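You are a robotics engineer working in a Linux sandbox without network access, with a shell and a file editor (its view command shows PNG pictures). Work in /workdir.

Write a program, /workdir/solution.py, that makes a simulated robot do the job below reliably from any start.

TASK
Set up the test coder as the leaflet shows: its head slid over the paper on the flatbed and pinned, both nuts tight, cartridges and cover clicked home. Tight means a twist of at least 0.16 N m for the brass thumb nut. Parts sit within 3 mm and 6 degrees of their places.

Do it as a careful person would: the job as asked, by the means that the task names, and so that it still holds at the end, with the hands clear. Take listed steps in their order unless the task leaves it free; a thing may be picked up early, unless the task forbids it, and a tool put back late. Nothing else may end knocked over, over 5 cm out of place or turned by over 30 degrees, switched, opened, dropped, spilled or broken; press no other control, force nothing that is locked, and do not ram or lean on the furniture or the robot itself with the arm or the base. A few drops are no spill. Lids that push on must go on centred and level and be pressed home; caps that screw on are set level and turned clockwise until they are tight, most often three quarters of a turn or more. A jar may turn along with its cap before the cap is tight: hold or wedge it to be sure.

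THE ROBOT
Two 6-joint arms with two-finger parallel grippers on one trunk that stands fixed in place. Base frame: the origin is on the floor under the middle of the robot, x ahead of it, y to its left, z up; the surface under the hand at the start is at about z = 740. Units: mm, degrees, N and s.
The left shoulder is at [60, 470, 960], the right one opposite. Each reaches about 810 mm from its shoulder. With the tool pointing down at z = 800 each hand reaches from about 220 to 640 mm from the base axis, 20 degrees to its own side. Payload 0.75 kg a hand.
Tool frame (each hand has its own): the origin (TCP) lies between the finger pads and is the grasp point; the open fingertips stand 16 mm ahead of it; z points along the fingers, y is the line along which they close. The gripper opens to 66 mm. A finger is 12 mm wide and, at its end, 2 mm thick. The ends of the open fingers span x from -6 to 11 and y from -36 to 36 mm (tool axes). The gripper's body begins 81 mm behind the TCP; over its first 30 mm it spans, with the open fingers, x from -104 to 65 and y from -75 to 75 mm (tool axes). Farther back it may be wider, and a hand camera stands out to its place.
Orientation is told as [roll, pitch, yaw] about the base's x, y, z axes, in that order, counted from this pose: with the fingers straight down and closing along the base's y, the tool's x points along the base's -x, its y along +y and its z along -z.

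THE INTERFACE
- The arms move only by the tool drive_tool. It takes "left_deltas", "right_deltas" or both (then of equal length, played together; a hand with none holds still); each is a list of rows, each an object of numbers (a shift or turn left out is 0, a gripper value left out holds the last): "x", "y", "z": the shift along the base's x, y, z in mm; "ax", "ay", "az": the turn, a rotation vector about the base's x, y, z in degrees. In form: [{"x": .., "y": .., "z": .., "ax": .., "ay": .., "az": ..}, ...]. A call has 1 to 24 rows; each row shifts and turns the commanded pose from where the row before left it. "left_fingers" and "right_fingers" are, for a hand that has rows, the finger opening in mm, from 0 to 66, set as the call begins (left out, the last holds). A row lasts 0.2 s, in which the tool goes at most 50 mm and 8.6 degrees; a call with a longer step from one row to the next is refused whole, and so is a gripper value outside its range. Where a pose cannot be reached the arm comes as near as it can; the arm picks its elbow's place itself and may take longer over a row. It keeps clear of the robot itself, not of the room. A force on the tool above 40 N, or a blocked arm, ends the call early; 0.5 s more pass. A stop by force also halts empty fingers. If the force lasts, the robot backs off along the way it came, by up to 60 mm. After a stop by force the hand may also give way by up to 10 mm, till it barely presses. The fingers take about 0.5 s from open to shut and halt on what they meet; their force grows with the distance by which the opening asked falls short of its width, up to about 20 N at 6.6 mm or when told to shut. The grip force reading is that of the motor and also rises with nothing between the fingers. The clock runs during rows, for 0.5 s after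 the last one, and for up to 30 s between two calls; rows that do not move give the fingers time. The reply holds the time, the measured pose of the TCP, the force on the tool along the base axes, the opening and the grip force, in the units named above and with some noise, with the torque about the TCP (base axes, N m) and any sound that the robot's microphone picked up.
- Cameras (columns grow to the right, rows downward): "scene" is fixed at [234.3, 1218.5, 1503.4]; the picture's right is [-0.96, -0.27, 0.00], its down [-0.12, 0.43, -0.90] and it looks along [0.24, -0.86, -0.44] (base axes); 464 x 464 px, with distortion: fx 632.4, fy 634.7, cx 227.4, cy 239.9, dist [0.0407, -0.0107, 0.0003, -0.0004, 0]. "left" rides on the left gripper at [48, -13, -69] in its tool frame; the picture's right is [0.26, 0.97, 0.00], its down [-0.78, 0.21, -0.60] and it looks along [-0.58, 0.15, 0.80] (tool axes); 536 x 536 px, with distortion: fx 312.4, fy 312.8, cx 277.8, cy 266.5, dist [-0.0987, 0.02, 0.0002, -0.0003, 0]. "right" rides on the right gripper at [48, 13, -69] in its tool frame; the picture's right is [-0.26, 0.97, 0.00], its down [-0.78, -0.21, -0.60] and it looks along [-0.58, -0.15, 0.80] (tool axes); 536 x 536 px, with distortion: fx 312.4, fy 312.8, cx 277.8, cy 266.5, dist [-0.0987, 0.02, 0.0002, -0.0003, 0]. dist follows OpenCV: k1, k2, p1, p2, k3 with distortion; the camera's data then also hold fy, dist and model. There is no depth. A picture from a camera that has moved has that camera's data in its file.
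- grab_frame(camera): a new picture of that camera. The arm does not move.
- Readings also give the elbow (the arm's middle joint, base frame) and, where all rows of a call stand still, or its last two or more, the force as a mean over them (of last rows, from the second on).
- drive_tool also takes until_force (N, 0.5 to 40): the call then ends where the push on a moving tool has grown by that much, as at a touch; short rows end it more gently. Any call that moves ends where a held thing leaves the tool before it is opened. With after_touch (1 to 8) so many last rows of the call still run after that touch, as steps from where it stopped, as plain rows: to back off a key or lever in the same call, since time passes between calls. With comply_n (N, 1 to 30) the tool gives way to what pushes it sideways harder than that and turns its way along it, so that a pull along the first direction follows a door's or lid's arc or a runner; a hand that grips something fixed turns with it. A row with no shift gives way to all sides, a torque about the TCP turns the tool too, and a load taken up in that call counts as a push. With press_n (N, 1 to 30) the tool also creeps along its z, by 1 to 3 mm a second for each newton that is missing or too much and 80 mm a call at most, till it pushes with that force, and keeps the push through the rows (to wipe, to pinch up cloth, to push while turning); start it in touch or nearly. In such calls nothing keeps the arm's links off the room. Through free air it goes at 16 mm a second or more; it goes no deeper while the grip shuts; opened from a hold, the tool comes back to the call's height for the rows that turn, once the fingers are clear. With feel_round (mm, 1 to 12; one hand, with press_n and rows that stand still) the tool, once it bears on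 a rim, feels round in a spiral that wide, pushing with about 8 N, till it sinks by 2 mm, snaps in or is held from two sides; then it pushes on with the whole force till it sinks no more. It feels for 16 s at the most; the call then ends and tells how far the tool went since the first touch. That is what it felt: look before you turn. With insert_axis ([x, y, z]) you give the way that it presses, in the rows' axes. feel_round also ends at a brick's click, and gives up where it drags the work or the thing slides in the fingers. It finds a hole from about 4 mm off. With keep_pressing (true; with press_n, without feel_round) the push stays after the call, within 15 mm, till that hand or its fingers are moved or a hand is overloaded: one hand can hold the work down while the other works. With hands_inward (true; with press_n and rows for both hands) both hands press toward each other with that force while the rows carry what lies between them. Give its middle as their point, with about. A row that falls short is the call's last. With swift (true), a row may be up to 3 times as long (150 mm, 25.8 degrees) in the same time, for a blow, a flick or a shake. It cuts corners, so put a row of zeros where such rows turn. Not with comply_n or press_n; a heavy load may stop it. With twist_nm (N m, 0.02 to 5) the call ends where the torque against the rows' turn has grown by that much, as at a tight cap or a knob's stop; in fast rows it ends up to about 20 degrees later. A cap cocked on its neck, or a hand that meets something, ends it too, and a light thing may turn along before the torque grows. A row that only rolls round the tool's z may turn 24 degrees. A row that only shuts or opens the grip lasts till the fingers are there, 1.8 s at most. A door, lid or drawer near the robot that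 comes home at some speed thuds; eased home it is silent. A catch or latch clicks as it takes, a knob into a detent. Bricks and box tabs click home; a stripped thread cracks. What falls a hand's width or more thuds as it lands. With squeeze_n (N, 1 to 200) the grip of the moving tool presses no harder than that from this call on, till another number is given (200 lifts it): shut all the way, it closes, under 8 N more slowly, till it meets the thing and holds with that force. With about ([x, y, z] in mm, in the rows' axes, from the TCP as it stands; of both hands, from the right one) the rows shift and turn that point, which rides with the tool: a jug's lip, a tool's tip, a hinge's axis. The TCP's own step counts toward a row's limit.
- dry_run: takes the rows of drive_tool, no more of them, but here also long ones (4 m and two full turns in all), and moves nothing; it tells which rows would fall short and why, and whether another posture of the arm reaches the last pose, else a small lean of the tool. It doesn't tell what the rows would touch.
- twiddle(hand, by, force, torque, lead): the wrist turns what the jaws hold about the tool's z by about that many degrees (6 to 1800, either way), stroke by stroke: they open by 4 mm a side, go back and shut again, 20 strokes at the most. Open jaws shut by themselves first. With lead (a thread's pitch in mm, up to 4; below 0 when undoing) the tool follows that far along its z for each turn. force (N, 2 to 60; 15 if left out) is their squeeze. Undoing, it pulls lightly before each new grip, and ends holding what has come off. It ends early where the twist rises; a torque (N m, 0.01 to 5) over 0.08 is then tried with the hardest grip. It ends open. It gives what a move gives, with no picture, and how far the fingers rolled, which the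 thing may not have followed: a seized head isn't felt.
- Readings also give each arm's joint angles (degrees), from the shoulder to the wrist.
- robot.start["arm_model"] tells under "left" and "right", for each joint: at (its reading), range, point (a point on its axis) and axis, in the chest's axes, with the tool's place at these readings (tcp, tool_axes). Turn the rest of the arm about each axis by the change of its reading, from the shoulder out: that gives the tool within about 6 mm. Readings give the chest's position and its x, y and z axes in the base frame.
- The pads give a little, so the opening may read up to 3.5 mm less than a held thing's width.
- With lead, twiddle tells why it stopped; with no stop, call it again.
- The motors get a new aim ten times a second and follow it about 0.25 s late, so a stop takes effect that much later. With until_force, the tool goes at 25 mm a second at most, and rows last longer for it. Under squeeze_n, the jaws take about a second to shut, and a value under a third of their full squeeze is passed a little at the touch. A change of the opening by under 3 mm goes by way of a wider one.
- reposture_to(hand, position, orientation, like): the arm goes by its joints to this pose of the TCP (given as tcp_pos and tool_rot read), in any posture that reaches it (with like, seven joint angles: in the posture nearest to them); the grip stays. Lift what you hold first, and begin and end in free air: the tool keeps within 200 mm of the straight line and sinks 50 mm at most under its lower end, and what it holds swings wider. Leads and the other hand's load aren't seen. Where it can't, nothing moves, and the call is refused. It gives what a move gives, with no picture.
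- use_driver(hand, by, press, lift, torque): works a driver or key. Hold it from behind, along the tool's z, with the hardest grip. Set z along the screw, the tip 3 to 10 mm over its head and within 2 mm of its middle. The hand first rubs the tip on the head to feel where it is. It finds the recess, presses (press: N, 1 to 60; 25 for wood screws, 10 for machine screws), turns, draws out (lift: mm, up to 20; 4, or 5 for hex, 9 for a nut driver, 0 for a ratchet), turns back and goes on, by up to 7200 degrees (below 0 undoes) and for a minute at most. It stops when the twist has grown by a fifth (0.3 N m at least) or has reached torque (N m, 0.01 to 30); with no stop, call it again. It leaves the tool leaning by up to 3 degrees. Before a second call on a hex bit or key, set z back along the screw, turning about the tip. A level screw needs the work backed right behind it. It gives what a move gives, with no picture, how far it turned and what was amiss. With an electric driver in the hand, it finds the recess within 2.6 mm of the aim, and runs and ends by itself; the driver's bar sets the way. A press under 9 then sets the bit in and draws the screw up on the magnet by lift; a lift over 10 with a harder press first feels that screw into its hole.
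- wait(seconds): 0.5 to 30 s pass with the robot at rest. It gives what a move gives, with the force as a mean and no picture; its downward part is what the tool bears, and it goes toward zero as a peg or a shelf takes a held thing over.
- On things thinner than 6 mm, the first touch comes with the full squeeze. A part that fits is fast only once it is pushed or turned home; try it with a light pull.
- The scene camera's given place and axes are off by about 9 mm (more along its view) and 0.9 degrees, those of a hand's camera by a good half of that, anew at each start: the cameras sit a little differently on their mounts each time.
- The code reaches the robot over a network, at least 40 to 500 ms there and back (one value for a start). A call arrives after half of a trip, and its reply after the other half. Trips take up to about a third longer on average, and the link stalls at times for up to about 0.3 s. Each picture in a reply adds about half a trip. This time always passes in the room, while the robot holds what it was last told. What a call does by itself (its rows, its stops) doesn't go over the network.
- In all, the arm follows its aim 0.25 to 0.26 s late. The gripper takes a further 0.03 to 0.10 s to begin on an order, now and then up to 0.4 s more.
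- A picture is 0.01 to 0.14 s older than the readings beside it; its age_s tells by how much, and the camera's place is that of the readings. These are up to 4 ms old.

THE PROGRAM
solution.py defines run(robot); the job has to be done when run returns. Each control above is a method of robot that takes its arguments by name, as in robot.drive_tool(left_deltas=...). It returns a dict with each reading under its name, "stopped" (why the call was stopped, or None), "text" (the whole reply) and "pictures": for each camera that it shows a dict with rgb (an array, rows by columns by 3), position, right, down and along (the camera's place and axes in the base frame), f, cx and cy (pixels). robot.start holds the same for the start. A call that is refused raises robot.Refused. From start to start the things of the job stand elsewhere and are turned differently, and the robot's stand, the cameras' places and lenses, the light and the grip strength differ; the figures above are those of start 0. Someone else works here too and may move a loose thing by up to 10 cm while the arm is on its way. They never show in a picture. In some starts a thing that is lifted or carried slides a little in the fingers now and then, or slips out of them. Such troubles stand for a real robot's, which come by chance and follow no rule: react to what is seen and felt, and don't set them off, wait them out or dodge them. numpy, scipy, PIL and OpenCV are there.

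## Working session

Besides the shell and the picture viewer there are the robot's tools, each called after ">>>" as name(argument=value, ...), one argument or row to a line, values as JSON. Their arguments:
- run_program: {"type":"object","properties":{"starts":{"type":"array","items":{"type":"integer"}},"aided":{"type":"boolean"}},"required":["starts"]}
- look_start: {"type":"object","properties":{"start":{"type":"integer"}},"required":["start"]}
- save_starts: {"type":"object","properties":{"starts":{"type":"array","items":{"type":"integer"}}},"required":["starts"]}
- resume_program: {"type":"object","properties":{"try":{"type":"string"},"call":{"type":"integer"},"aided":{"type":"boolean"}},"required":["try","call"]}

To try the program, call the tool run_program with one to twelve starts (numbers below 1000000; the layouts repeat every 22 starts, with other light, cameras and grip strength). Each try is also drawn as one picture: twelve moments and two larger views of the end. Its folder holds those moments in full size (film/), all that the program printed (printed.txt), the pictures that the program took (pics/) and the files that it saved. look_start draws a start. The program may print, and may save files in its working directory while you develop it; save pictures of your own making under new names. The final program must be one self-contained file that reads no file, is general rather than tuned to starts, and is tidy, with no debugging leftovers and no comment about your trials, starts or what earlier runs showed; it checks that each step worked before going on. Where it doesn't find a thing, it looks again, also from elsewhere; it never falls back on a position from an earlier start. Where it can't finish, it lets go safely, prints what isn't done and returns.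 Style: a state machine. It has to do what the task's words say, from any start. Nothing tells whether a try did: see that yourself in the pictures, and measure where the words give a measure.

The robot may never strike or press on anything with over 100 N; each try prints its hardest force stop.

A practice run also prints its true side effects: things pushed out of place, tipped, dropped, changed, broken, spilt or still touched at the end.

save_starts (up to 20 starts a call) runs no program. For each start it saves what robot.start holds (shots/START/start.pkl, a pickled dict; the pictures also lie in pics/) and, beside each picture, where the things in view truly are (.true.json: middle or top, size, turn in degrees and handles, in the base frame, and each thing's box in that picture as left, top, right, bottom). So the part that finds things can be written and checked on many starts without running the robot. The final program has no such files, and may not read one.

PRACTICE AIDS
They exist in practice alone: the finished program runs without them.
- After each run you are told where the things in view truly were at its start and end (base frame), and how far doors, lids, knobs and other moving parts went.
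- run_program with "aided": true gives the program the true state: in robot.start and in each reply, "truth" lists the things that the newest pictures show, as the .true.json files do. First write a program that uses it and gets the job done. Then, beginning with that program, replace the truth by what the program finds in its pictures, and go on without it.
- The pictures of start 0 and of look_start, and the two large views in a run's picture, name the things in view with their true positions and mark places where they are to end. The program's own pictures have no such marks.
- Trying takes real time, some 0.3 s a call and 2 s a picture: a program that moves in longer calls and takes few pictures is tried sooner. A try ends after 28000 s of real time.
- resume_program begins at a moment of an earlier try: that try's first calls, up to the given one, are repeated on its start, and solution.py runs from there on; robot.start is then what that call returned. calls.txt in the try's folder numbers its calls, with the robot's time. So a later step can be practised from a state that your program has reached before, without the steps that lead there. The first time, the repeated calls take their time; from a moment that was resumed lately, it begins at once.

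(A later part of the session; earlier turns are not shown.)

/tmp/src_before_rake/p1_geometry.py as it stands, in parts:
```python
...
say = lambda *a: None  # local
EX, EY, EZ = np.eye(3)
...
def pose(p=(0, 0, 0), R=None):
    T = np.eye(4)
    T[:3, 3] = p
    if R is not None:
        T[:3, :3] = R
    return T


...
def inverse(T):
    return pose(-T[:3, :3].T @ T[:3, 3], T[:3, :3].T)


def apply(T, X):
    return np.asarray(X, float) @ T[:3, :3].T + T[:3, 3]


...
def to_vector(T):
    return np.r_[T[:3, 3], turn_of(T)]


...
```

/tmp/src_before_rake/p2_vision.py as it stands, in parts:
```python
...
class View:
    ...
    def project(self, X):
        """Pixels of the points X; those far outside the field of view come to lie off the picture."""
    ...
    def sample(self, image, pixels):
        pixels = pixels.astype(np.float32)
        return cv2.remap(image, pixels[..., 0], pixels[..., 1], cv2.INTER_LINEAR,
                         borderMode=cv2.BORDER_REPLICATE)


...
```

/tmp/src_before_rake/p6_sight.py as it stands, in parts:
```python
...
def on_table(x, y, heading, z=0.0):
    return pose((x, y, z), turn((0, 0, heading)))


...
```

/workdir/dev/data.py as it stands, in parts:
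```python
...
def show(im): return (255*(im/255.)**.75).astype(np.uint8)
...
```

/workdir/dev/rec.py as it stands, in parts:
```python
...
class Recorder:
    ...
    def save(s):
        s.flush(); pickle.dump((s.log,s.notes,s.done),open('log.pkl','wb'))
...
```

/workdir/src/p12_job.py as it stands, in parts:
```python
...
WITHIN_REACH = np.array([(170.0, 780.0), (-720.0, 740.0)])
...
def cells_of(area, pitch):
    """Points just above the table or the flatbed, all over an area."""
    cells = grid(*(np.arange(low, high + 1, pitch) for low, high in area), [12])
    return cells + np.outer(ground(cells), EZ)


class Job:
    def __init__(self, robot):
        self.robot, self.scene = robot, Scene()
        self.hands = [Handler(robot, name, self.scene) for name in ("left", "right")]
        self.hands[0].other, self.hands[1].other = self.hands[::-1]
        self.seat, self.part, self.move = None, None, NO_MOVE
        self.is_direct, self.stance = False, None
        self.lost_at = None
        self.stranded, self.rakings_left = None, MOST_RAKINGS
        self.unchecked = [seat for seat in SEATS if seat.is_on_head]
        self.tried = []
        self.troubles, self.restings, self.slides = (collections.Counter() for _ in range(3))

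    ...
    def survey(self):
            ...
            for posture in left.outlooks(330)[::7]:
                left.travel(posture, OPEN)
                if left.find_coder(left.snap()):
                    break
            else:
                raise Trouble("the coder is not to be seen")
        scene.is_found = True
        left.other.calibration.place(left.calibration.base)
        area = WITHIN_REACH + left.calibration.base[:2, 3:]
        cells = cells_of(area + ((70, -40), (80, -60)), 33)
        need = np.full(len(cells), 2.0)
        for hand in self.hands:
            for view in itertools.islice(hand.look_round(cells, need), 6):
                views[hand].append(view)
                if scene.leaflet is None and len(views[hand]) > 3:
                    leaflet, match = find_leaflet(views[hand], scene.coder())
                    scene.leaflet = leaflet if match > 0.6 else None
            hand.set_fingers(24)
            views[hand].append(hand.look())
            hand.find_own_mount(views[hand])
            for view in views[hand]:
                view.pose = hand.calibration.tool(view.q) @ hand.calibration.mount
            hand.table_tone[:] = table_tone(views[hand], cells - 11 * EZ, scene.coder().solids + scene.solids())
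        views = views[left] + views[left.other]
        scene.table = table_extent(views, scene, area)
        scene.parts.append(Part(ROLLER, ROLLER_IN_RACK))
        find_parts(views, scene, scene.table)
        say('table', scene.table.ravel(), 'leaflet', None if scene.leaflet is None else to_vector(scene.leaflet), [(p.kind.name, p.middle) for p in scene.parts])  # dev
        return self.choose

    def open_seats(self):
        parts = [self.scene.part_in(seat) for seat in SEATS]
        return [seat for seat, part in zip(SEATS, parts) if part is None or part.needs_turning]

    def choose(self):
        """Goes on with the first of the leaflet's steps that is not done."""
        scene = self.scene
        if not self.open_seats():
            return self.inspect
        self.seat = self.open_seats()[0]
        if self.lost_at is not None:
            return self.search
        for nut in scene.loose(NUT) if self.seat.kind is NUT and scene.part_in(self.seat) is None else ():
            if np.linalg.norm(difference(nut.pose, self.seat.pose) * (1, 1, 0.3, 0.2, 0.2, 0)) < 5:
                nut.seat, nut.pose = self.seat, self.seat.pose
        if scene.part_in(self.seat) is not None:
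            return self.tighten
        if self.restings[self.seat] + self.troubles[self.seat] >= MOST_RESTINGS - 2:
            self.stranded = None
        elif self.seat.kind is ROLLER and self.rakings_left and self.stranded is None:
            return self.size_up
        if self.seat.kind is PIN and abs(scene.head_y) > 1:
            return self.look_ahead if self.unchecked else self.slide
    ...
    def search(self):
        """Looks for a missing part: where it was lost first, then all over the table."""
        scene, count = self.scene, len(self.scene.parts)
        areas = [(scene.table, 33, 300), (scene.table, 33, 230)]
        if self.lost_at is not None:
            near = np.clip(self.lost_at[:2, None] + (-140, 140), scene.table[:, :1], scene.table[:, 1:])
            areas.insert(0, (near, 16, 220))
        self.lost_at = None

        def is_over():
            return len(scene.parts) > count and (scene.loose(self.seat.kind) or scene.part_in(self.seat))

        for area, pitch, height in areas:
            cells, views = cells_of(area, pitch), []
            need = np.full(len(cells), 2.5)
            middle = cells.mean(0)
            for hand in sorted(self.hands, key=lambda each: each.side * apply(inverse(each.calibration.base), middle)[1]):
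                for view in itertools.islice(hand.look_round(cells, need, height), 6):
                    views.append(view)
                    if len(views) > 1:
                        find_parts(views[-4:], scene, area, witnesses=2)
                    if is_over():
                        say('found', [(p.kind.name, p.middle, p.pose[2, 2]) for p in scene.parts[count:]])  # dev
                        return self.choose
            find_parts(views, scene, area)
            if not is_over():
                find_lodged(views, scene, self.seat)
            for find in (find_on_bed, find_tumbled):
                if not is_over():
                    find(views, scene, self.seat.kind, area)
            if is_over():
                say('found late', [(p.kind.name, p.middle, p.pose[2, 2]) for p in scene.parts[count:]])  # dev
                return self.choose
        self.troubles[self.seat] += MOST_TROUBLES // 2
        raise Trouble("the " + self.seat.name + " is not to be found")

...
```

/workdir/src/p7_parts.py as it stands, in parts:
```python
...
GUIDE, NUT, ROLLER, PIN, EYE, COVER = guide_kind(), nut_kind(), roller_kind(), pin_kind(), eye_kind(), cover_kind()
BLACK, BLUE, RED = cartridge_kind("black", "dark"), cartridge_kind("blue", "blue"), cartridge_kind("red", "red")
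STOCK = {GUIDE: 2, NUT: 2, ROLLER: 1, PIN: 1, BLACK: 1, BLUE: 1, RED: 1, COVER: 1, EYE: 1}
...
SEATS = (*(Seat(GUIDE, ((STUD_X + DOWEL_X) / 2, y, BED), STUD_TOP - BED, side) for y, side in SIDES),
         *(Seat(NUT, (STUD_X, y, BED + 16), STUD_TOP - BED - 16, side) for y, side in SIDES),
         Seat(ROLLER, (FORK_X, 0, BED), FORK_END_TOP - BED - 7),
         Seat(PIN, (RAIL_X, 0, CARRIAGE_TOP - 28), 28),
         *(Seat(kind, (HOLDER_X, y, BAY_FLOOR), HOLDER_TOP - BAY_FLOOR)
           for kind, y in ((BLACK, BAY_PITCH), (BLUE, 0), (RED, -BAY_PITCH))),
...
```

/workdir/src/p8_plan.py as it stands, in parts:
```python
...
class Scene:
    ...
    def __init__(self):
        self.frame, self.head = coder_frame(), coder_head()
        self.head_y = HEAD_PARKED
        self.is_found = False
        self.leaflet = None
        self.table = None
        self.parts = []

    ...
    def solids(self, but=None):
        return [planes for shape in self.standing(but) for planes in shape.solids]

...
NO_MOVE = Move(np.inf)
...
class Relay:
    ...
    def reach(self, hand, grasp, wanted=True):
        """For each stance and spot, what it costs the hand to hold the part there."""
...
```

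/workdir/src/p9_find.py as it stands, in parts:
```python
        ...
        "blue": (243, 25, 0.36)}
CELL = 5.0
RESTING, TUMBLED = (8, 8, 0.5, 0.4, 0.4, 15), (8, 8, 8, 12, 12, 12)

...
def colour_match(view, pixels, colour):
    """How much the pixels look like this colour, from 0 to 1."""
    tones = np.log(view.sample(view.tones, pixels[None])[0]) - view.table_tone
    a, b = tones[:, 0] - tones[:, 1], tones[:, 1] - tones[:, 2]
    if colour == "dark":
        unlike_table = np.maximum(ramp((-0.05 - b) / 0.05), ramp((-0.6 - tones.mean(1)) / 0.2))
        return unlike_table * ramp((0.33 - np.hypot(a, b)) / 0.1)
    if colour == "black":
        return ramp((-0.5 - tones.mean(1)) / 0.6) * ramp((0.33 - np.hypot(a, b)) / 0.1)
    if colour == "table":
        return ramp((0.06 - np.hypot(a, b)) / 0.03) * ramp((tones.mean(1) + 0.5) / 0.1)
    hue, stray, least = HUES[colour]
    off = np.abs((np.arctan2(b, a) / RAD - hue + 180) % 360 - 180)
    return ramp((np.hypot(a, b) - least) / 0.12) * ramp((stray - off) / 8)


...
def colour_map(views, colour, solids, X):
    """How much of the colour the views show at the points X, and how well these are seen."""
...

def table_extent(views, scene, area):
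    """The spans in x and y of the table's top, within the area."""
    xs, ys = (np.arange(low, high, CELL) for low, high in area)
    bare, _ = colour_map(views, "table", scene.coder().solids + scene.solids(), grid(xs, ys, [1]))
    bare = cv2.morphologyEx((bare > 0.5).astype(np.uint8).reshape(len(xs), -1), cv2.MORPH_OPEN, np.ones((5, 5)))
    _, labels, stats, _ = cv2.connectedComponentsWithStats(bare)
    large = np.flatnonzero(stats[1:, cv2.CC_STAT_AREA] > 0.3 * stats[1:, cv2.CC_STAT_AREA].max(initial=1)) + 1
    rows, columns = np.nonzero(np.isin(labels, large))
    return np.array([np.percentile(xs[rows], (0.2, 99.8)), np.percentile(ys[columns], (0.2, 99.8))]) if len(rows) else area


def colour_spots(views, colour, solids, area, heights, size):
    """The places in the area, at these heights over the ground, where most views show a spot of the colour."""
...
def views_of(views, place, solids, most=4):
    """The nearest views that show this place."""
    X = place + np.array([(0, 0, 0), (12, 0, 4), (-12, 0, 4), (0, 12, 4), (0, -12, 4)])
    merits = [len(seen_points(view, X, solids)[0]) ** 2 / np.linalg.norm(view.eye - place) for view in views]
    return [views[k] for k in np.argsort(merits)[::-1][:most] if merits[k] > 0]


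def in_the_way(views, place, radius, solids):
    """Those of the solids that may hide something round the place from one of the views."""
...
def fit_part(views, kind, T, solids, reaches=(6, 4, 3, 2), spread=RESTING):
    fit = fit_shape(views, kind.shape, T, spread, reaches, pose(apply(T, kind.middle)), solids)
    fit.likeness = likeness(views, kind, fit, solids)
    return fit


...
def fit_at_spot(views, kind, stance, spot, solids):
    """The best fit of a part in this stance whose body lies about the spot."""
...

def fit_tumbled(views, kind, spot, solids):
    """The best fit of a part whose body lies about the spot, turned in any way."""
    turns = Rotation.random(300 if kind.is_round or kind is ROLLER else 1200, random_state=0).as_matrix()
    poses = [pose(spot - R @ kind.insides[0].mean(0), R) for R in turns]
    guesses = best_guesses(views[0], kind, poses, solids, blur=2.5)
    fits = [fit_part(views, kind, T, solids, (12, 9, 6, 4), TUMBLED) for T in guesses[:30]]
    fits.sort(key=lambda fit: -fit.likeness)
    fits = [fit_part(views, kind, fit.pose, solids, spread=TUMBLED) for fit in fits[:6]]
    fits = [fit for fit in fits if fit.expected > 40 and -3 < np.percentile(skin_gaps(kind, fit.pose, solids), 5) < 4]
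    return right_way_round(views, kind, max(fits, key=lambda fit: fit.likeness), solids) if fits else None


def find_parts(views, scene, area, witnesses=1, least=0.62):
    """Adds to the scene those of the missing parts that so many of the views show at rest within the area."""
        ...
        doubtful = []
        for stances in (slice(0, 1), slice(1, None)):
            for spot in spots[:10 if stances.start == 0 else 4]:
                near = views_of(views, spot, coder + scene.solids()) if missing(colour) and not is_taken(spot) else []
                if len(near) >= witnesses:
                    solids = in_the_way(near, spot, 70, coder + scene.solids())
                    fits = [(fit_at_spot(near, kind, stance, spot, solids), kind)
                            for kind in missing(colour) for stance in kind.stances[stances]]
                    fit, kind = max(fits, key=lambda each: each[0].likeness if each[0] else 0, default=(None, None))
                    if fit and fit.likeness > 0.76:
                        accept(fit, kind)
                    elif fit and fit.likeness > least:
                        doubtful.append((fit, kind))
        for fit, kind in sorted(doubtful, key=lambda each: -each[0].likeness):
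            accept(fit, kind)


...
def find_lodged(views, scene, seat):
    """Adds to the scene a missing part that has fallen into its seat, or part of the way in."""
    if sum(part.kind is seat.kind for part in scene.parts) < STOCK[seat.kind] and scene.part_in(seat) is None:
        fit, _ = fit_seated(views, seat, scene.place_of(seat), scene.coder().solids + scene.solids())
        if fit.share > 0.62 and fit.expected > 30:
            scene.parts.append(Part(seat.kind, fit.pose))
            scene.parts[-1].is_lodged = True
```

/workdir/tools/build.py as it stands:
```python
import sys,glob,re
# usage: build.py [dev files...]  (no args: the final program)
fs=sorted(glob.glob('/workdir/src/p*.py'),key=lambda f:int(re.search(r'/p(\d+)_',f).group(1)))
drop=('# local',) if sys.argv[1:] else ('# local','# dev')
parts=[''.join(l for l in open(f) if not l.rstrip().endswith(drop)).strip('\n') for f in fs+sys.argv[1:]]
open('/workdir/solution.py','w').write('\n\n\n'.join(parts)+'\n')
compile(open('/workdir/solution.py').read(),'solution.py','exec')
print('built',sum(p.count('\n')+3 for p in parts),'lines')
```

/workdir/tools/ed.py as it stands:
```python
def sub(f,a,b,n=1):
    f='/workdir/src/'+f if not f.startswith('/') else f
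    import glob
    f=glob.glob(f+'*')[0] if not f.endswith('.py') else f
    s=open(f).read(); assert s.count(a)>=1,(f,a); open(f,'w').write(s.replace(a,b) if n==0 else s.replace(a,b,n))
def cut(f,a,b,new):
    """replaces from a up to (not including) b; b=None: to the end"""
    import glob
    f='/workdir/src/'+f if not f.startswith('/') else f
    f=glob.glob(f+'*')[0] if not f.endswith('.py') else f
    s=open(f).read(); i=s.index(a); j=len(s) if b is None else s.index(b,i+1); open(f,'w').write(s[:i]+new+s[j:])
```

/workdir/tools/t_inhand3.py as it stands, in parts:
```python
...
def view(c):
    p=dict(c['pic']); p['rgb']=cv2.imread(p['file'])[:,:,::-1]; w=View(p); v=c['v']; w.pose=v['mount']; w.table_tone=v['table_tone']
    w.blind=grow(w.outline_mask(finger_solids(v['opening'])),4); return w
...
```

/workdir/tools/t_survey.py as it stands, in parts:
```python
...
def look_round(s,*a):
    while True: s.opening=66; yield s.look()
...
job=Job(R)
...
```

```bash
cd /workdir && PYTHONPATH=tools python3 - <<'E'
from ed import *
sub('p9_', '''    tones = np.log(view.sample(view.tones, pixels[None])[0]) - view.table_tone
    a, b = tones[:, 0] - tones[:, 1], tones[:, 1] - tones[:, 2]
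''', '''    levels = view.sample(view.tones, pixels[None])[0]
    tones = np.log(levels) - view.table_tone
    a, b = tones[:, 0] - tones[:, 1], tones[:, 1] - tones[:, 2]
    if colour == "table in glare":
        is_clipped = (levels[:, :2] > CLIPPED) & (levels[:, 2:] < CLIPPED)
        a, b = np.where(is_clipped.T, np.maximum((a, b), 0), (a, b))
''')
sub('p9_', '''    if colour == "table":
''', '''    if colour in ("table", "table in glare"):
''')
sub('p9_', '''CELL = 5.0
''', '''CELL, CLIPPED = 5.0, 276.0
''')
sub('p9_', '''colour_map(views, "table", scene''', '''colour_map(views, "table in glare", scene''')
sub('p12_', '''        area = WITHIN_REACH + left.calibration.base[:2, 3:]
        cells = cells_of(area + ((70, -40), (80, -60)), 33)
''', '''        scene.reach = WITHIN_REACH + left.calibration.base[:2, 3:]
        cells = cells_of(scene.reach + ((70, -40), (80, -60)), 33)
''')
sub('p12_', '''table_extent(views, scene, area)''', '''table_extent(views, scene, scene.reach)''')
sub('p12_', '''        """Looks for a missing part: where it was lost first, then all over the table."""
        scene, count = self.scene, len(self.scene.parts)
        areas = [(scene.table, 33, 300), (scene.table, 33, 230)]
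''', '''        """Looks for a missing part: where it was lost first, then all over the table, then wherever the hands reach."""
        scene, count = self.scene, len(self.scene.parts)
        areas = [(scene.table, 33, 300), (scene.table, 33, 230), (scene.reach, 33, 300)]
''')
sub('p8_', '''        self.table = None
''', '''        self.reach, self.table = None, None
''')
E
cd tools; timeout 400 python3 t_survey.py 031_start1003 2>&1 | grep "^table" | cut -c1-700; cat t_plan.py | head -30; ls; ls ../shots | wc -l
```

```text
table [-164.5  325.5 -546.8  648.2] leaflet [274. 360.   0.   0.   0. -18.] [('roller', array([  61.5, -250.2,   20. ])), ('paper guide', array([  99.1, -444.8,    7.9])), ('paper guide', array([ -51. , -317. ,    8.2])), ('thumb nut', array([ 186. , -213.7,    8.6])), ('photo eye', array([-102.3, -173.8,   24.6])), ('thumb nut', array([ -74.4, -254.9,    8.7])), ('lock pin', array([  65.2, -144.4,    9.9])), ('red cartridge', array([-97.8, 460.2,  29.9])), ('blue cartridge', array([-138. ,  227.7,   29.9])), ('cover', array([149.4, 340.8,  25.1]))]
# runs the planner through a whole job with ideal hands
import sys; sys.path.insert(0,'/workdir/dev')
from lay import *
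import p12_job,p11_handling
p12_job.time=time
def line_up(s,part,move):
    s.travel(s.joints(shifted(move.tool,move.way)),move.opening); return move.tool
def pick(s,part,move,goal):
    s.part,s.width,s.grip,part.holder=part,move.grasp.width,move.grasp,s; part.pose=inverse(move.grasp.pose); s.opening=s.width
def set_down(s,move):
    s.travel(s.joints(s.over(move.place,30))); p=s.part; s.part=None; p.pose,p.holder=move.place,None; s.q=s.joints(raised(move.tool,45))
def fit(s,seat,place):
    T=s.over(place,seat.lead+15); s.travel(s.joints(T)); p=s.part; s.part=None; p.pose,p.holder,p.seat,p.needs_turning=place,None,seat,False; s.q=s.joints(raised(T,45-seat.lead-15))
def slide(s,move,target):
    s.travel(s.joints(shifted(move.tool,move.way)),move.opening); s.q=s.joints(shifted(move.tool,move.way+(target-s.scene.head_y)*EY)); s.scene.head_y=target
def rake(s,part,move):
    s.travel(s.joints(raised(move.tool,RAKE_HOVER))); part.pose=shifted(part.pose,88*move.way); s.q=s.joints(shifted(move.tool,80*move.way+RAKE_HOVER*EZ))
Handler.rake=rake
def swing(s,stops,speed=1,fingers=None):
    s.q=stops[-1]; s.opening=fingers or s.opening; return True
def search(s): print('   missing',s.seat.name); p=Part(s.seat.kind,s.seat.pose); p.seat=s.seat; p.needs_turning=False; s.scene.parts.append(p); return s.choose
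nop=lambda *a,**k:None
Handler.line_up,Handler.pick,Handler.set_down,Handler.fit,Handler.slide_head,Handler.swing=line_up,pick,set_down,fit,slide,swing
Handler.withdraw=Handler.check_seated=Handler.set_fingers=Handler.look=Handler.measure_head=nop
Job.search=search; Job.inspect=Job.finish
V='-v' in sys.argv
def short(*a):
    if V and a[0]!='STATE': print(*a)
    elif a[0]=='FETCH': print(' |',a[1].split()[0 if 'cart' in a[1] else -1][:3],a[2][0].upper(),a[3].split()[-1]+('~' if a[4]=='rough' else ''),end='')
    elif a[0]=='FIT': print(' fit',a[2][5:],end='')
ba.py
ba2.py
build.py
cal1.py
cal2.py
cal3.py
cal4.py
cal5.py
cal6.py
ed.py
fake.py
fing.py
fing2.py
layouts.py
sheet.py
t1.py
t_arm.py
t_arm2.py
t_arm3.py
t_bear.py
t_bed.py
t_block.py
t_calls.py
t_cmd.py
t_col.py
t_crops.py
t_dense.py
t_dims.py
t_drag.py
t_drift.py
t_drift2.py
t_drop.py
t_exh.py
t_exh2.py
t_exh3.py
t_find.py
t_hand.py
t_hand2.py
t_hand3.py
t_hard.py
t_held.py
t_inhand.py
t_inhand2.py
t_inhand3.py
t_inhand4.py
t_joints.py
t_l4.py
t_leaf.py
t_look.py
t_parts.py
t_plan.py
t_play.py
t_rake.py
t_rake2.py
t_reach.py
t_rough.py
t_seated.py
t_seats.py
t_side.py
t_stand.py
t_survey.py
t_target.py
t_truth.py
t_tumble.py
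tri.py
unused.py
v6.py
x_bare.py
x_px.py
zoom.py
24
```

```bash
cd /workdir && python3 - <<'E'
import glob,re,collections
allk=collections.Counter({'roller':1,'paper guide':2,'thumb nut':2,'photo eye':1,'lock pin':1,'red cartridge':1,'blue cartridge':1,'black cartridge':1,'cover':1})
n=0
for f in sorted(glob.glob('runs/02[0-9]_*/say.txt')+glob.glob('runs/030_*/say.txt')):
    for l in open(f):
        if re.match(r'\[\d+\] table',l):
            n+=1
            c=collections.Counter(re.findall(r"\('([a-z ]+)'",l)); m=allk-c
            if m or 'leaflet None' in l: print(f.split('/')[1], int(f.split('start')[1].split('/')[0])%22, dict(m), 'no leaflet'*('leaflet None' in l))
print(n)
E
cd tools; cat > x_blk.py <<'E'
scene=job.scene; views=job.views
coder=scene.coder().solids
spots=colour_spots(views,'dark',coder+scene.solids(),scene.table,(9,),8)
print(np.array(spots[:12]))
for spot in spots[:4]+[np.array([24,257,9.])]:
    near=views_of(views,spot,coder+scene.solids()); solids=in_the_way(near,spot,70,coder+scene.solids())
    f=fit_at_spot(near,BLACK,BLACK.stances[0],spot,solids)
    print(spot,len(near),f and ('%.2f %.2f %.0f'%(f.likeness,f.share,f.expected),to_vector(f.pose)))
T=on_table(24,257,-131)
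near=views_of(views,T[:3,3]+9*EZ,coder+scene.solids()); f=fit_part(near,BLACK,T,coder+scene.solids()); print('true','%.2f %.2f %.0f'%(f.likeness,f.share,f.expected),to_vector(f.pose))
ims=[]
for v in near:
    p=v.project(np.array([24,257,30.])).astype(int); im=np.pad(v.rgb,((70,70),(70,70),(0,0)))[p[1]:p[1]+140,p[0]:p[0]+140]; ims.append(cv2.resize(im,None,fx=2,fy=2))
Image.fromarray(np.hstack(ims)).save('/workdir/view/a.png')
E
timeout 400 python3 t_survey.py 031_start1003 x_blk.py 2>&1 | sed -n '/^right tone/,$p' | cut -c1-200
```

```text
020_start17 17 {'lock pin': 1} 
020_start18 18 {'lock pin': 1, 'blue cartridge': 1} 
020_start2 2 {'black cartridge': 1} 
020_start6 6 {'thumb nut': 1} 
025_start46 2 {'black cartridge': 1} 
025_start47 3 {'lock pin': 1} 
025_start57 13 {'lock pin': 1} 
026_start68 2 {'black cartridge': 1} 
026_start71 5 {'lock pin': 1} 
026_start75 9 {'lock pin': 1} 
028_start104 16 {'lock pin': 1} 
028_start114 4 {'thumb nut': 1} 
029_start113 3 {'lock pin': 1} 
029_start183 7 {'black cartridge': 1} 
029_start95 7 {'black cartridge': 1} 
030_start113 3 {'lock pin': 1} 
030_start227 7 {'black cartridge': 1} 
87
right tone [235.  216.9 195.4] mount [-5.5 -0.8  3.8 -0.3 -0.3  0.1] base [-443.2  150.1 -738.6    0.1    0.2   -0.4]
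[[ 160.5  388.2    9. ]
 [  20.5  278.2    9. ]
 [ 110.5  243.2    9. ]
 [ 140.5  108.2    9. ]
 [ 145.5   38.2    9. ]
 [ 140.5 -111.8    9. ]
 [ 140.5  198.2    9. ]
 [-139.5  258.2    9. ]
 [ 125.5  348.2    9. ]
 [ -99.5  493.2    9. ]
 [ 145.5  -21.8    9. ]
 [ 270.5  138.2    9. ]]
[160.5 388.2   9. ] 4 ('0.32 0.36 278', array([154.1, 388.7,  -0. ,   0. ,  -0. , 159.6]))
[ 20.5 278.2   9. ] 4 ('0.50 0.51 226', array([ 17.4, 257.8,  -0. ,   0. ,   0. ,  99.3]))
[110.5 243.2   9. ] 4 ('0.45 0.46 244', array([113.3, 224.9,  -0. ,   0. ,   0.1, 177.8]))
[140.5 108.2   9. ] 4 ('0.30 0.32 107', array([126. ,  91.8,   0. ,  -0. ,   0. ,  -2.4]))
[ 24. 257.   9.] 4 ('0.74 0.75 298', array([ 24.5, 258.3,  -0. ,  -0.1,   0. , 138.3]))
true 0.40 0.41 323 [  22.2  257.8   -0.     0.     0.  -125.9]
```

View /workdir/view/a.png

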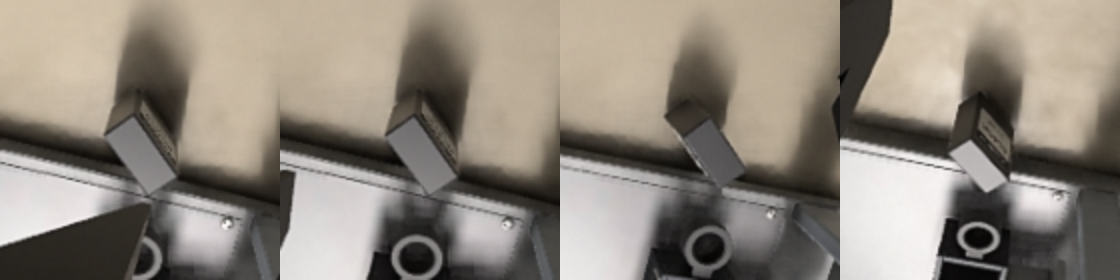

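```bash
cd /workdir && PYTHONPATH=tools python3 - <<'E'
from ed import *
sub('p9_', '''                    fit, kind = max(fits, key=lambda each: each[0].likeness if each[0] else 0, default=(None, None))
                    if fit and fit.likeness > 0.76:
''', '''                    fit, kind = max(fits, key=lambda each: each[0].likeness if each[0] else 0, default=(None, None))
                    fit = fit and recentred(near, kind, fit, spot, solids)
                    if fit and fit.likeness > 0.76:
''')
sub('p9_', '''def fit_tumbled(views''', '''def recentred(views, kind, fit, spot, solids):
    """The fit, or a better one from where a middling fit has come to lie; a shadow draws the spot aside."""
    body = apply(fit.pose, kind.insides[0].mean(0))
    if not 0.42 < fit.likeness < 0.7 or np.linalg.norm((body - spot)[:2]) < 0.3 * kind.radius:
        return fit
    stance = max(kind.stances, key=lambda each: each[2, :3] @ fit.pose[2, :3])
    return max(filter(None, (fit, fit_at_spot(views, kind, stance, body, solids))), key=lambda each: each.likeness)


def fit_tumbled(views''')
sub('p12_', '''        self.seat, self.part, self.move = None, None, NO_MOVE
''', '''        self.seat, self.part, self.move = SEATS[0], None, NO_MOVE
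''')
sub('p12_', '''for p in scene.parts])  # dev
        return self.choose

    def open_seats''', '''for p in scene.parts])  # dev
        return self.choose if len(scene.parts) == len(SEATS) else self.take_stock

    def sweep(self, area, pitch, height):
        """Yields the views taken so far of an area, by the nearer hand first, and notes the parts that they show."""
        cells, views = cells_of(area, pitch), []
        middle, need = cells.mean(0), np.full(len(cells), 2.5)
        for hand in sorted(self.hands, key=lambda each: each.side * apply(inverse(each.calibration.base), middle)[1]):
            for view in itertools.islice(hand.look_round(cells, need, height), 6):
                views.append(view)
                if len(views) > 1:
                    find_parts(views[-4:], self.scene, area, witnesses=2)
                yield views
        find_parts(views, self.scene, area)
        yield views

    def take_stock(self):
        """Looks closer for parts that the survey did not show, so that the hands keep clear of them from the start."""
        for _ in self.sweep(self.scene.table, 33, 230):
            if len(self.scene.parts) == len(SEATS):
                break
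        say('STOCK', len(self.scene.parts), self.scene.parts[-1].kind.name, self.scene.parts[-1].middle)  # dev
        return self.choose

    def open_seats''')
cut('p12_', '''        for area, pitch, height in areas:
''', '''            if not is_over():
                find_lodged''', '''        for area, pitch, height in areas:
            for views in self.sweep(area, pitch, height):
                if is_over():
                    say('found', [(p.kind.name, p.middle, p.pose[2, 2]) for p in scene.parts[count:]])  # dev
                    return self.choose
''')
sub('p12_', '''            if not is_over():
                find_lodged(views, scene, self.seat)
''', '''            find_lodged(views, scene, self.seat)
''')
E
sed -n '/def search/,/def moves_onward/p' src/p12_job.py; grep -n "def fit_at_spot" -A14 src/p9_find.py | head -20
```

```text
    def search(self):
        """Looks for a missing part: where it was lost first, then all over the table, then wherever the hands reach."""
        scene, count = self.scene, len(self.scene.parts)
        areas = [(scene.table, 33, 300), (scene.table, 33, 230), (scene.reach, 33, 300)]
        if self.lost_at is not None:
            near = np.clip(self.lost_at[:2, None] + (-140, 140), scene.table[:, :1], scene.table[:, 1:])
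            areas.insert(0, (near, 16, 220))
        self.lost_at = None

        def is_over():
            return len(scene.parts) > count and (scene.loose(self.seat.kind) or scene.part_in(self.seat))

        for area, pitch, height in areas:
            for views in self.sweep(area, pitch, height):
                if is_over():
                    say('found', [(p.kind.name, p.middle, p.pose[2, 2]) for p in scene.parts[count:]])  # dev
                    return self.choose
            find_lodged(views, scene, self.seat)
            for find in (find_on_bed, find_tumbled):
                if not is_over():
                    find(views, scene, self.seat.kind, area)
            if is_over():
                say('found late', [(p.kind.name, p.middle, p.pose[2, 2]) for p in scene.parts[count:]])  # dev
                return self.choose
        self.troubles[self.seat] += MOST_TROUBLES // 2
        raise Trouble("the " + self.seat.name + " is not to be found")

    def moves_onward(self, hand, part, grasps):
178:def fit_at_spot(views, kind, stance, spot, solids):
179-    """The best fit of a part in this stance whose body lies about the spot."""
180-    view, body = views[0], apply(stance, kind.insides[0].mean(0))
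181-    centre = view.on_level(view.project(spot), ground(spot) + body[2])[0] if len(views) == 1 else spot
182-    upright = abs(stance[2, 2]) > 0.9
183-    looks_alike_turned = kind in (GUIDE, NUT, ROLLER) or len(kind.twins) == 2 and upright
184-    span = 1 if kind.is_round and upright else 180 if looks_alike_turned else 360
185-    poses = [on_table(*centre[:2], heading, ground(spot)) @ shifted(stance, -body * (1, 1, 0))
186-             for heading in range(0, span, 12)]
187-    guesses = best_guesses(view, kind, poses, solids, 1 if span > 1 else 3)
188-    unlike = [T for T in guesses if np.linalg.norm(difference(T, guesses[0])[3:]) > span / 3]
189-    fits = [fit_part(views, kind, T, solids) for T in guesses[:2 if unlike else 3] + unlike[:2]]
190-    return right_way_round(views, kind, max(fits, key=lambda fit: fit.likeness), solids) if fits else None
191-
192-
```

```bash
cd /workdir && PYTHONPATH=tools python3 - <<'E'
from ed import *
sub('p12_', '''            near = np.clip(self.lost_at[:2, None] + (-140, 140), scene.table[:, :1], scene.table[:, 1:])
            areas.insert(0, (near, 16, 220))
''', '''            middle = np.clip(self.lost_at[:2], *scene.table.T)
            areas.insert(0, (np.clip(middle + [[-140], [140]], *scene.table.T).T, 16, 220))
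''')
E
python3 -c "
import numpy as np
t=np.array([(-164,325),(-546,648.)]); m=np.clip(np.array([300,-700.]),*t.T); print(np.clip(m+[[-140],[140]],*t.T).T)"
cd tools; cat > x_sum.py <<'E'
import pickle
sc=job.scene
names=collections.Counter({k.name:n for k,n in STOCK.items()})-collections.Counter(p.kind.name for p in sc.parts)
out='RES %s table %s missing %s least %.2f cpu %.0f'%(sys.argv[1],sc.table.ravel().round(),dict(names),min(p.fit.likeness for p in sc.parts[1:]),time.process_time())
print(out,[(p.kind.name[:5],*p.middle.round().astype(int).tolist()) for p in sc.parts if p.kind in(BLACK,PIN,COVER)])
E
(for r in 031_start1003 025_start46 026_start68 029_start183 029_start95 030_start227 028_start114 025_start47 026_start71 026_start75 028_start104 030_start113; do echo $r; done) | OMP_NUM_THREADS=1 timeout 560 xargs -P2 -I{} sh -c 'python3 t_survey.py {} x_sum.py 2>&1 | grep -E "^RES|Error" | cut -c1-260'
```

```text
[[ 160.  325.]
 [-546. -406.]]
RES 025_start46 table [-163.  367. -548.  647.] missing {'black cartridge': 1} least 0.73 cpu 83 [('lock ', -14, -333, 10), ('cover', 71, 316, 25)]
RES 031_start1003 table [-164.  326. -547.  648.] missing {} least 0.66 cpu 102 [('lock ', 65, -144, 10), ('cover', 149, 341, 25), ('black', 24, 258, 30)]
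RES 026_start68 table [-163.  367. -549.  646.] missing {'black cartridge': 1} least 0.70 cpu 98 [('lock ', -14, -333, 10), ('cover', 71, 316, 25)]
RES 029_start183 table [-161.  369. -550.  650.] missing {'black cartridge': 1} least 0.72 cpu 92 [('lock ', 199, 84, 10), ('cover', 140, 362, 25)]
RES 030_start227 table [-166.  369. -546.  649.] missing {'black cartridge': 1} least 0.67 cpu 84 [('lock ', 199, 84, 10), ('cover', 139, 362, 25)]
RES 029_start95 table [-163.  372. -548.  647.] missing {'black cartridge': 1} least 0.75 cpu 105 [('lock ', 198, 84, 10), ('cover', 140, 362, 25)]
RES 028_start114 table [-161.  324. -547.  648.] missing {'thumb nut': 1} least 0.66 cpu 97 [('lock ', 193, -264, 10), ('cover', 93, 302, 25), ('black', 192, 119, 30)]
RES 025_start47 table [-165.  375. -495.  650.] missing {'lock pin': 1} least 0.76 cpu 79 [('black', 151, 304, 30), ('cover', 32, 460, 25)]
```

```bash
cd /workdir && python3 tools/build.py && python3 tools/unused.py; python3 tools/build.py dev/rec.py
```

```text
built 2811 lines
built 2903 lines
```

>>> run_program(
  starts=[1003,310,311,312,313,315,317,324,325,326],
  aided=true,
)

```text
start 1003: the program ran to its end; ended at 1159 s after 531 calls; force stops 0; side effects: none; picture: runs/032_start1003/film.png
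truly, at the start (base frame, mm): paper guide middle [399.0, -467.0, 748.0], turned 9.0 degrees; paper guide middle [548.0, -594.0, 748.0], turned -80.0 degrees; hold-down roller middle [512.0, -400.0, 760.0], turned -90.0 degrees; lock pin middle [514.0, -296.0, 750.0], turned 96.0 degrees; photo eye middle [347.0, -323.0, 764.0], turned 179.0 degrees; brass thumb nut middle [375.0, -405.0, 748.0], turned -75.0 degrees; brass thumb nut middle [636.0, -363.0, 748.0], turned 72.0 degrees; print cartridge middle [474.0, 107.0, 770.0], turned -131.0 degrees; print cartridge middle [312.0, 77.0, 770.0], turned 174.0 degrees; print cartridge middle [352.0, 309.0, 770.0], turned 7.0 degrees; head cover middle [599.0, 190.0, 765.0], turned 70.0 degrees; coder head middle [524.0, -3.0, 807.0], slid to 0.0 (shut 0.0, open 215.0)
truly, at the end (base frame, mm): paper guide middle [411.0, -89.0, 770.0], turned 90.0 degrees; paper guide middle [411.0, -210.0, 770.0], turned 90.0 degrees; hold-down roller middle [353.0, -151.0, 773.0], turned -90.0 degrees; lock pin middle [564.0, -150.0, 858.0], turned 39.0 degrees; photo eye middle [484.0, -92.0, 806.0], turned 176.0 degrees; brass thumb nut middle [395.0, -89.0, 786.0], turned 89.0 degrees; brass thumb nut middle [395.0, -211.0, 786.0], turned 11.0 degrees; head cover middle [484.0, -150.0, 833.0], turned 90.0 degrees
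truly, parts that move: coder head slides from 0 (shut) to 215 (open) mm: 0 at the start, 0 to 145.2 on the way, 144.9 at the end
The coder is set up.
calls 532 pics 112 real 1659 cpu 305

start 310: the program ran to its end; ended at 1352 s after 569 calls; force stops 0; side effects: none; picture: runs/032_start310/film.png
truly, at the start (base frame, mm): paper guide middle [663.0, -130.0, 748.0], turned -7.0 degrees; paper guide middle [328.0, -293.0, 748.0], turned -160.0 degrees; hold-down roller middle [462.0, -250.0, 760.0], turned -90.0 degrees; lock pin middle [386.0, -333.0, 750.0], turned -156.0 degrees; photo eye middle [685.0, -287.0, 764.0], turned 55.0 degrees; brass thumb nut middle [339.0, -416.0, 748.0], turned 151.0 degrees; brass thumb nut middle [374.0, -223.0, 748.0], turned -162.0 degrees; print cartridge middle [289.0, 411.0, 770.0], turned -166.0 degrees; print cartridge middle [295.0, 352.0, 770.0], turned -61.0 degrees; print cartridge middle [621.0, -31.0, 770.0], turned 38.0 degrees; head cover middle [471.0, 315.0, 765.0], turned -141.0 degrees; coder head middle [474.0, 147.0, 807.0], slid to 0.0 (shut 0.0, open 215.0)
truly, at the end (base frame, mm): paper guide middle [362.0, -60.0, 770.0], turned -91.0 degrees; paper guide middle [362.0, 61.0, 770.0], turned 90.0 degrees; hold-down roller middle [303.0, 0.0, 773.0], turned -90.0 degrees; lock pin middle [514.0, 0.0, 858.0], turned 89.0 degrees; photo eye middle [434.0, 56.0, 806.0], turned -36.0 degrees; brass thumb nut middle [345.0, -61.0, 786.0], turned -35.0 degrees; brass thumb nut middle [345.0, 61.0, 786.0], turned 117.0 degrees; head cover middle [434.0, 0.0, 833.0], turned 90.0 degrees
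truly, parts that move: coder head slides from 0 (shut) to 215 (open) mm: 0 at the start, 0 to 145.5 on the way, 145 at the end
The coder is set up.
calls 570 pics 113 real 1753 cpu 315

start 311: the program ran to its end; ended at 1312 s after 558 calls; force stops 0; side effects: none; picture: runs/032_start311/film.png
truly, at the start (base frame, mm): paper guide middle [602.0, -327.0, 748.0], turned 93.0 degrees; paper guide middle [392.0, -374.0, 748.0], turned 104.0 degrees; hold-down roller middle [462.0, -450.0, 760.0], turned -90.0 degrees; lock pin middle [600.0, -93.0, 750.0], turned 141.0 degrees; photo eye middle [333.0, -417.0, 764.0], turned -99.0 degrees; brass thumb nut middle [396.0, -518.0, 748.0], turned -112.0 degrees; brass thumb nut middle [679.0, -498.0, 748.0], turned -164.0 degrees; print cartridge middle [550.0, 103.0, 770.0], turned 32.0 degrees; print cartridge middle [348.0, 102.0, 770.0], turned -26.0 degrees; print cartridge middle [672.0, -112.0, 770.0], turned 87.0 degrees; head cover middle [432.0, 259.0, 765.0], turned -137.0 degrees; coder head middle [474.0, -53.0, 807.0], slid to 0.0 (shut 0.0, open 215.0)
truly, at the end (base frame, mm): paper guide middle [362.0, -261.0, 770.0], turned 90.0 degrees; paper guide middle [360.0, -139.0, 770.0], turned -90.0 degrees; hold-down roller middle [302.0, -200.0, 773.0], turned -90.0 degrees; lock pin middle [513.0, -200.0, 858.0], turned -149.0 degrees; brass thumb nut middle [345.0, -261.0, 786.0], turned 63.0 degrees; head cover middle [434.0, -200.0, 833.0], turned 90.0 degrees; coder head middle [474.0, -198.0, 807.0], slid to 145.2 (shut 0.0, open 215.0)
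truly, parts that move: coder head slides from 0 (shut) to 215 (open) mm: 0 at the start, 0 to 146.7 on the way, 145.2 at the end
The coder is set up.
calls 559 pics 120 real 1677 cpu 247

start 312: the program ran to its end; ended at 1378 s after 612 calls; force stops 0; side effects: none; picture: runs/032_start312/film.png
truly, at the start (base frame, mm): paper guide middle [325.0, -268.0, 748.0], turned 82.0 degrees; paper guide middle [409.0, -325.0, 748.0], turned 59.0 degrees; hold-down roller middle [512.0, -350.0, 760.0], turned -90.0 degrees; lock pin middle [642.0, -364.0, 750.0], turned -85.0 degrees; photo eye middle [695.0, -438.0, 764.0], turned 158.0 degrees; brass thumb nut middle [382.0, -532.0, 748.0], turned 44.0 degrees; brass thumb nut middle [391.0, -383.0, 748.0], turned 36.0 degrees; print cartridge middle [641.0, 19.0, 770.0], turned 82.0 degrees; print cartridge middle [378.0, 245.0, 770.0], turned 151.0 degrees; print cartridge middle [498.0, 328.0, 770.0], turned -130.0 degrees; head cover middle [542.0, 201.0, 765.0], turned -9.0 degrees; coder head middle [524.0, 47.0, 807.0], slid to 0.0 (shut 0.0, open 215.0)
truly, at the end (base frame, mm): paper guide middle [411.0, -39.0, 770.0], turned 90.0 degrees; paper guide middle [411.0, -161.0, 770.0], turned 90.0 degrees; hold-down roller middle [353.0, -100.0, 773.0], turned -90.0 degrees; lock pin middle [563.0, -101.0, 858.0], turned 100.0 degrees; photo eye middle [484.0, -44.0, 806.0], turned -127.0 degrees; brass thumb nut middle [395.0, -161.0, 786.0], turned -20.0 degrees; brass thumb nut middle [395.0, -39.0, 786.0], turned -78.0 degrees; head cover middle [484.0, -100.0, 833.0], turned 90.0 degrees
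truly, parts that move: coder head slides from 0 (shut) to 215 (open) mm: 0 at the start, 0 to 145.4 on the way, 145.3 at the end
The coder is set up.
calls 613 pics 127 real 1787 cpu 314

start 313: the program ran to its end; ended at 1116 s after 497 calls; force stops 0; side effects: none; picture: runs/032_start313/film.png
truly, at the start (base frame, mm): paper guide middle [721.0, -245.0, 748.0], turned 19.0 degrees; paper guide middle [346.0, -416.0, 748.0], turned 130.0 degrees; hold-down roller middle [462.0, -250.0, 760.0], turned -90.0 degrees; lock pin middle [383.0, -177.0, 750.0], turned -89.0 degrees; photo eye middle [597.0, -219.0, 764.0], turned 118.0 degrees; brass thumb nut middle [398.0, -313.0, 748.0], turned -138.0 degrees; brass thumb nut middle [379.0, -197.0, 748.0], turned 107.0 degrees; print cartridge middle [447.0, 284.0, 770.0], turned -19.0 degrees; print cartridge middle [325.0, 504.0, 770.0], turned -36.0 degrees; print cartridge middle [383.0, 441.0, 770.0], turned 109.0 degrees; head cover middle [328.0, 312.0, 765.0], turned 134.0 degrees; coder head middle [474.0, 147.0, 807.0], slid to 0.0 (shut 0.0, open 215.0); leaflet middle [776.0, 296.0, 873.0], turned -98.0 degrees
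truly, at the end (base frame, mm): paper guide middle [362.0, -60.0, 770.0], turned 89.0 degrees; paper guide middle [362.0, 62.0, 770.0], turned -90.0 degrees; hold-down roller middle [304.0, 0.0, 773.0], turned 90.0 degrees; lock pin middle [515.0, 0.0, 858.0], turned -4.0 degrees; photo eye middle [434.0, 56.0, 806.0], turned 71.0 degrees; brass thumb nut middle [345.0, 61.0, 786.0], turned 44.0 degrees; brass thumb nut middle [345.0, -61.0, 786.0], turned 41.0 degrees; head cover middle [434.0, 0.0, 834.0], turned 89.0 degrees
truly, parts that move: coder head slides from 0 (shut) to 215 (open) mm: 0 at the start, 0 to 147 on the way, 145.3 at the end
The coder is set up.
calls 498 pics 109 real 1391 cpu 173

start 315: the program ran to its end; ended at 1134 s after 478 calls; force stops 0; side effects: none; picture: runs/032_start315/film.png
truly, at the start (base frame, mm): paper guide middle [351.0, -349.0, 748.0], turned -162.0 degrees; paper guide middle [626.0, -230.0, 748.0], turned -37.0 degrees; hold-down roller middle [462.0, -300.0, 760.0], turned -90.0 degrees; lock pin middle [598.0, 33.0, 750.0], turned -124.0 degrees; photo eye middle [331.0, -447.0, 764.0], turned 20.0 degrees; brass thumb nut middle [359.0, -226.0, 748.0], turned -127.0 degrees; brass thumb nut middle [309.0, -258.0, 748.0], turned -177.0 degrees; print cartridge middle [504.0, 229.0, 770.0], turned 174.0 degrees; print cartridge middle [437.0, 243.0, 770.0], turned 76.0 degrees; print cartridge middle [385.0, 346.0, 770.0], turned -110.0 degrees; head cover middle [539.0, 311.0, 765.0], turned 1.0 degrees; coder head middle [474.0, 97.0, 807.0], slid to 0.0 (shut 0.0, open 215.0)
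truly, at the end (base frame, mm): paper guide middle [362.0, 11.0, 770.0], turned 89.0 degrees; paper guide middle [361.0, -111.0, 770.0], turned 90.0 degrees; hold-down roller middle [302.0, -49.0, 773.0], turned -90.0 degrees; photo eye middle [434.0, 7.0, 806.0], turned 21.0 degrees; brass thumb nut middle [345.0, -111.0, 786.0], turned 149.0 degrees; brass thumb nut middle [345.0, 11.0, 786.0], turned -30.0 degrees; head cover middle [434.0, -50.0, 833.0], turned 90.0 degrees
truly, parts that move: coder head slides from 0 (shut) to 215 (open) mm: 0 at the start, 0 to 146.1 on the way, 145.1 at the end
The coder is set up.
calls 479 pics 101 real 1563 cpu 227

start 317: the program ran to its end; ended at 1386 s after 644 calls; force stops 0; side effects: none; picture: runs/032_start317/film.png
truly, at the start (base frame, mm): paper guide middle [284.0, -84.0, 748.0], turned 117.0 degrees; paper guide middle [322.0, -210.0, 748.0], turned 93.0 degrees; hold-down roller middle [462.0, -150.0, 760.0], turned -90.0 degrees; lock pin middle [316.0, -303.0, 750.0], turned -124.0 degrees; photo eye middle [568.0, -223.0, 764.0], turned -94.0 degrees; brass thumb nut middle [394.0, -68.0, 748.0], turned 96.0 degrees; brass thumb nut middle [321.0, -164.0, 748.0], turned 76.0 degrees; print cartridge middle [339.0, 384.0, 770.0], turned 150.0 degrees; print cartridge middle [597.0, 297.0, 770.0], turned 96.0 degrees; print cartridge middle [314.0, 609.0, 770.0], turned -37.0 degrees; head cover middle [563.0, 396.0, 765.0], turned 87.0 degrees; coder head middle [474.0, 247.0, 807.0], slid to 0.0 (shut 0.0, open 215.0)
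truly, at the end (base frame, mm): paper guide middle [361.0, 160.0, 770.0], turned 90.0 degrees; paper guide middle [360.0, 38.0, 770.0], turned -90.0 degrees; hold-down roller middle [302.0, 99.0, 773.0], turned -90.0 degrees; lock pin middle [514.0, 100.0, 858.0], turned 118.0 degrees; photo eye middle [434.0, 157.0, 806.0], turned -79.0 degrees; brass thumb nut middle [345.0, 39.0, 786.0], turned 168.0 degrees; brass thumb nut middle [345.0, 161.0, 786.0], turned 145.0 degrees; head cover middle [434.0, 100.0, 833.0], turned 90.0 degrees
truly, parts that move: coder head slides from 0 (shut) to 215 (open) mm: 0 at the start, 0 to 145.4 on the way, 144.8 at the end
The coder is set up.
calls 645 pics 119 real 1574 cpu 183

start 324: the program ran to its end; ended at 1256 s after 508 calls; force stops 0; side effects: none; picture: runs/032_start324/film.png
truly, at the start (base frame, mm): paper guide middle [248.0, 212.0, 748.0], turned -2.0 degrees; paper guide middle [648.0, 81.0, 748.0], turned 24.0 degrees; hold-down roller middle [462.0, -50.0, 760.0], turned -90.0 degrees; lock pin middle [372.0, -144.0, 750.0], turned 133.0 degrees; photo eye middle [288.0, -92.0, 764.0], turned 80.0 degrees; brass thumb nut middle [350.0, -54.0, 748.0], turned 154.0 degrees; brass thumb nut middle [536.0, -215.0, 748.0], turned 109.0 degrees; print cartridge middle [437.0, 644.0, 770.0], turned -12.0 degrees; print cartridge middle [281.0, 442.0, 770.0], turned 130.0 degrees; print cartridge middle [373.0, 561.0, 770.0], turned -60.0 degrees; head cover middle [654.0, 223.0, 765.0], turned -95.0 degrees; coder head middle [474.0, 347.0, 807.0], slid to 0.0 (shut 0.0, open 215.0)
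truly, at the end (base frame, mm): paper guide middle [360.0, 262.0, 770.0], turned -90.0 degrees; paper guide middle [361.0, 139.0, 770.0], turned -90.0 degrees; hold-down roller middle [303.0, 200.0, 773.0], turned 90.0 degrees; lock pin middle [515.0, 200.0, 858.0], turned 152.0 degrees; photo eye middle [434.0, 257.0, 806.0], turned 19.0 degrees; brass thumb nut middle [345.0, 261.0, 786.0], turned 164.0 degrees; brass thumb nut middle [345.0, 139.0, 786.0], turned 5.0 degrees; head cover middle [434.0, 200.0, 833.0], turned 90.0 degrees; coder head middle [474.0, 202.0, 807.0], slid to 144.9 (shut 0.0, open 215.0)
truly, parts that move: coder head slides from 0 (shut) to 215 (open) mm: 0 at the start, 0 to 145.4 on the way, 144.9 at the end
The coder is set up.
calls 509 pics 109 real 1592 cpu 227

start 325: the program ran to its end; ended at 1092 s after 512 calls; force stops 0; side effects: none; picture: runs/032_start325/film.png
truly, at the start (base frame, mm): paper guide middle [270.0, -344.0, 748.0], turned -13.0 degrees; paper guide middle [449.0, -397.0, 748.0], turned -134.0 degrees; hold-down roller middle [462.0, -250.0, 760.0], turned -90.0 degrees; lock pin middle [407.0, -156.0, 750.0], turned -19.0 degrees; photo eye middle [580.0, -233.0, 764.0], turned -27.0 degrees; brass thumb nut middle [310.0, -276.0, 748.0], turned 35.0 degrees; brass thumb nut middle [283.0, -198.0, 748.0], turned -27.0 degrees; print cartridge middle [576.0, 96.0, 770.0], turned -170.0 degrees; print cartridge middle [388.0, 372.0, 770.0], turned 107.0 degrees; print cartridge middle [456.0, 405.0, 770.0], turned 10.0 degrees; head cover middle [306.0, 385.0, 765.0], turned 125.0 degrees; coder head middle [474.0, 147.0, 807.0], slid to 0.0 (shut 0.0, open 215.0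)
truly, at the end (base frame, mm): paper guide middle [362.0, 61.0, 770.0], turned 90.0 degrees; paper guide middle [361.0, -61.0, 770.0], turned -90.0 degrees; hold-down roller middle [302.0, 0.0, 773.0], turned -90.0 degrees; lock pin middle [515.0, 0.0, 858.0], turned -57.0 degrees; photo eye middle [434.0, 56.0, 806.0], turned -168.0 degrees; brass thumb nut middle [345.0, 61.0, 786.0], turned 121.0 degrees; brass thumb nut middle [345.0, -61.0, 786.0], turned 47.0 degrees; head cover middle [434.0, 0.0, 833.0], turned 90.0 degrees
truly, parts that move: coder head slides from 0 (shut) to 215 (open) mm: 0 at the start, 0 to 145.9 on the way, 145.2 at the end
The coder is set up.
calls 513 pics 111 real 1592 cpu 239

start 326: the program ran to its end; ended at 1186 s after 525 calls; force stops 0; side effects: none; picture: runs/032_start326/film.png
truly, at the start (base frame, mm): paper guide middle [396.0, -293.0, 748.0], turned 86.0 degrees; paper guide middle [412.0, -177.0, 748.0], turned -107.0 degrees; hold-down roller middle [512.0, -150.0, 760.0], turned -90.0 degrees; photo eye middle [477.0, -293.0, 764.0], turned -30.0 degrees; brass thumb nut middle [304.0, 120.0, 748.0], turned 156.0 degrees; brass thumb nut middle [363.0, -80.0, 748.0], turned 126.0 degrees; print cartridge middle [517.0, 409.0, 770.0], turned 167.0 degrees; print cartridge middle [412.0, 556.0, 770.0], turned -179.0 degrees; print cartridge middle [638.0, 360.0, 770.0], turned -170.0 degrees; head cover middle [423.0, 469.0, 765.0], turned -88.0 degrees; coder head middle [524.0, 247.0, 807.0], slid to 0.0 (shut 0.0, open 215.0)
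truly, at the end (base frame, mm): paper guide middle [411.0, 40.0, 770.0], turned -90.0 degrees; paper guide middle [411.0, 160.0, 770.0], turned 90.0 degrees; hold-down roller middle [353.0, 101.0, 773.0], turned -90.0 degrees; lock pin middle [565.0, 101.0, 858.0], turned -18.0 degrees; photo eye middle [484.0, 157.0, 806.0], turned -45.0 degrees; brass thumb nut middle [395.0, 161.0, 786.0], turned 48.0 degrees; brass thumb nut middle [395.0, 39.0, 786.0], turned -25.0 degrees; head cover middle [484.0, 100.0, 833.0], turned 90.0 degrees
truly, parts that move: coder head slides from 0 (shut) to 215 (open) mm: 0 at the start, 0 to 145.7 on the way, 145.1 at the end
The coder is set up.
calls 526 pics 111 real 1621 cpu 232
```

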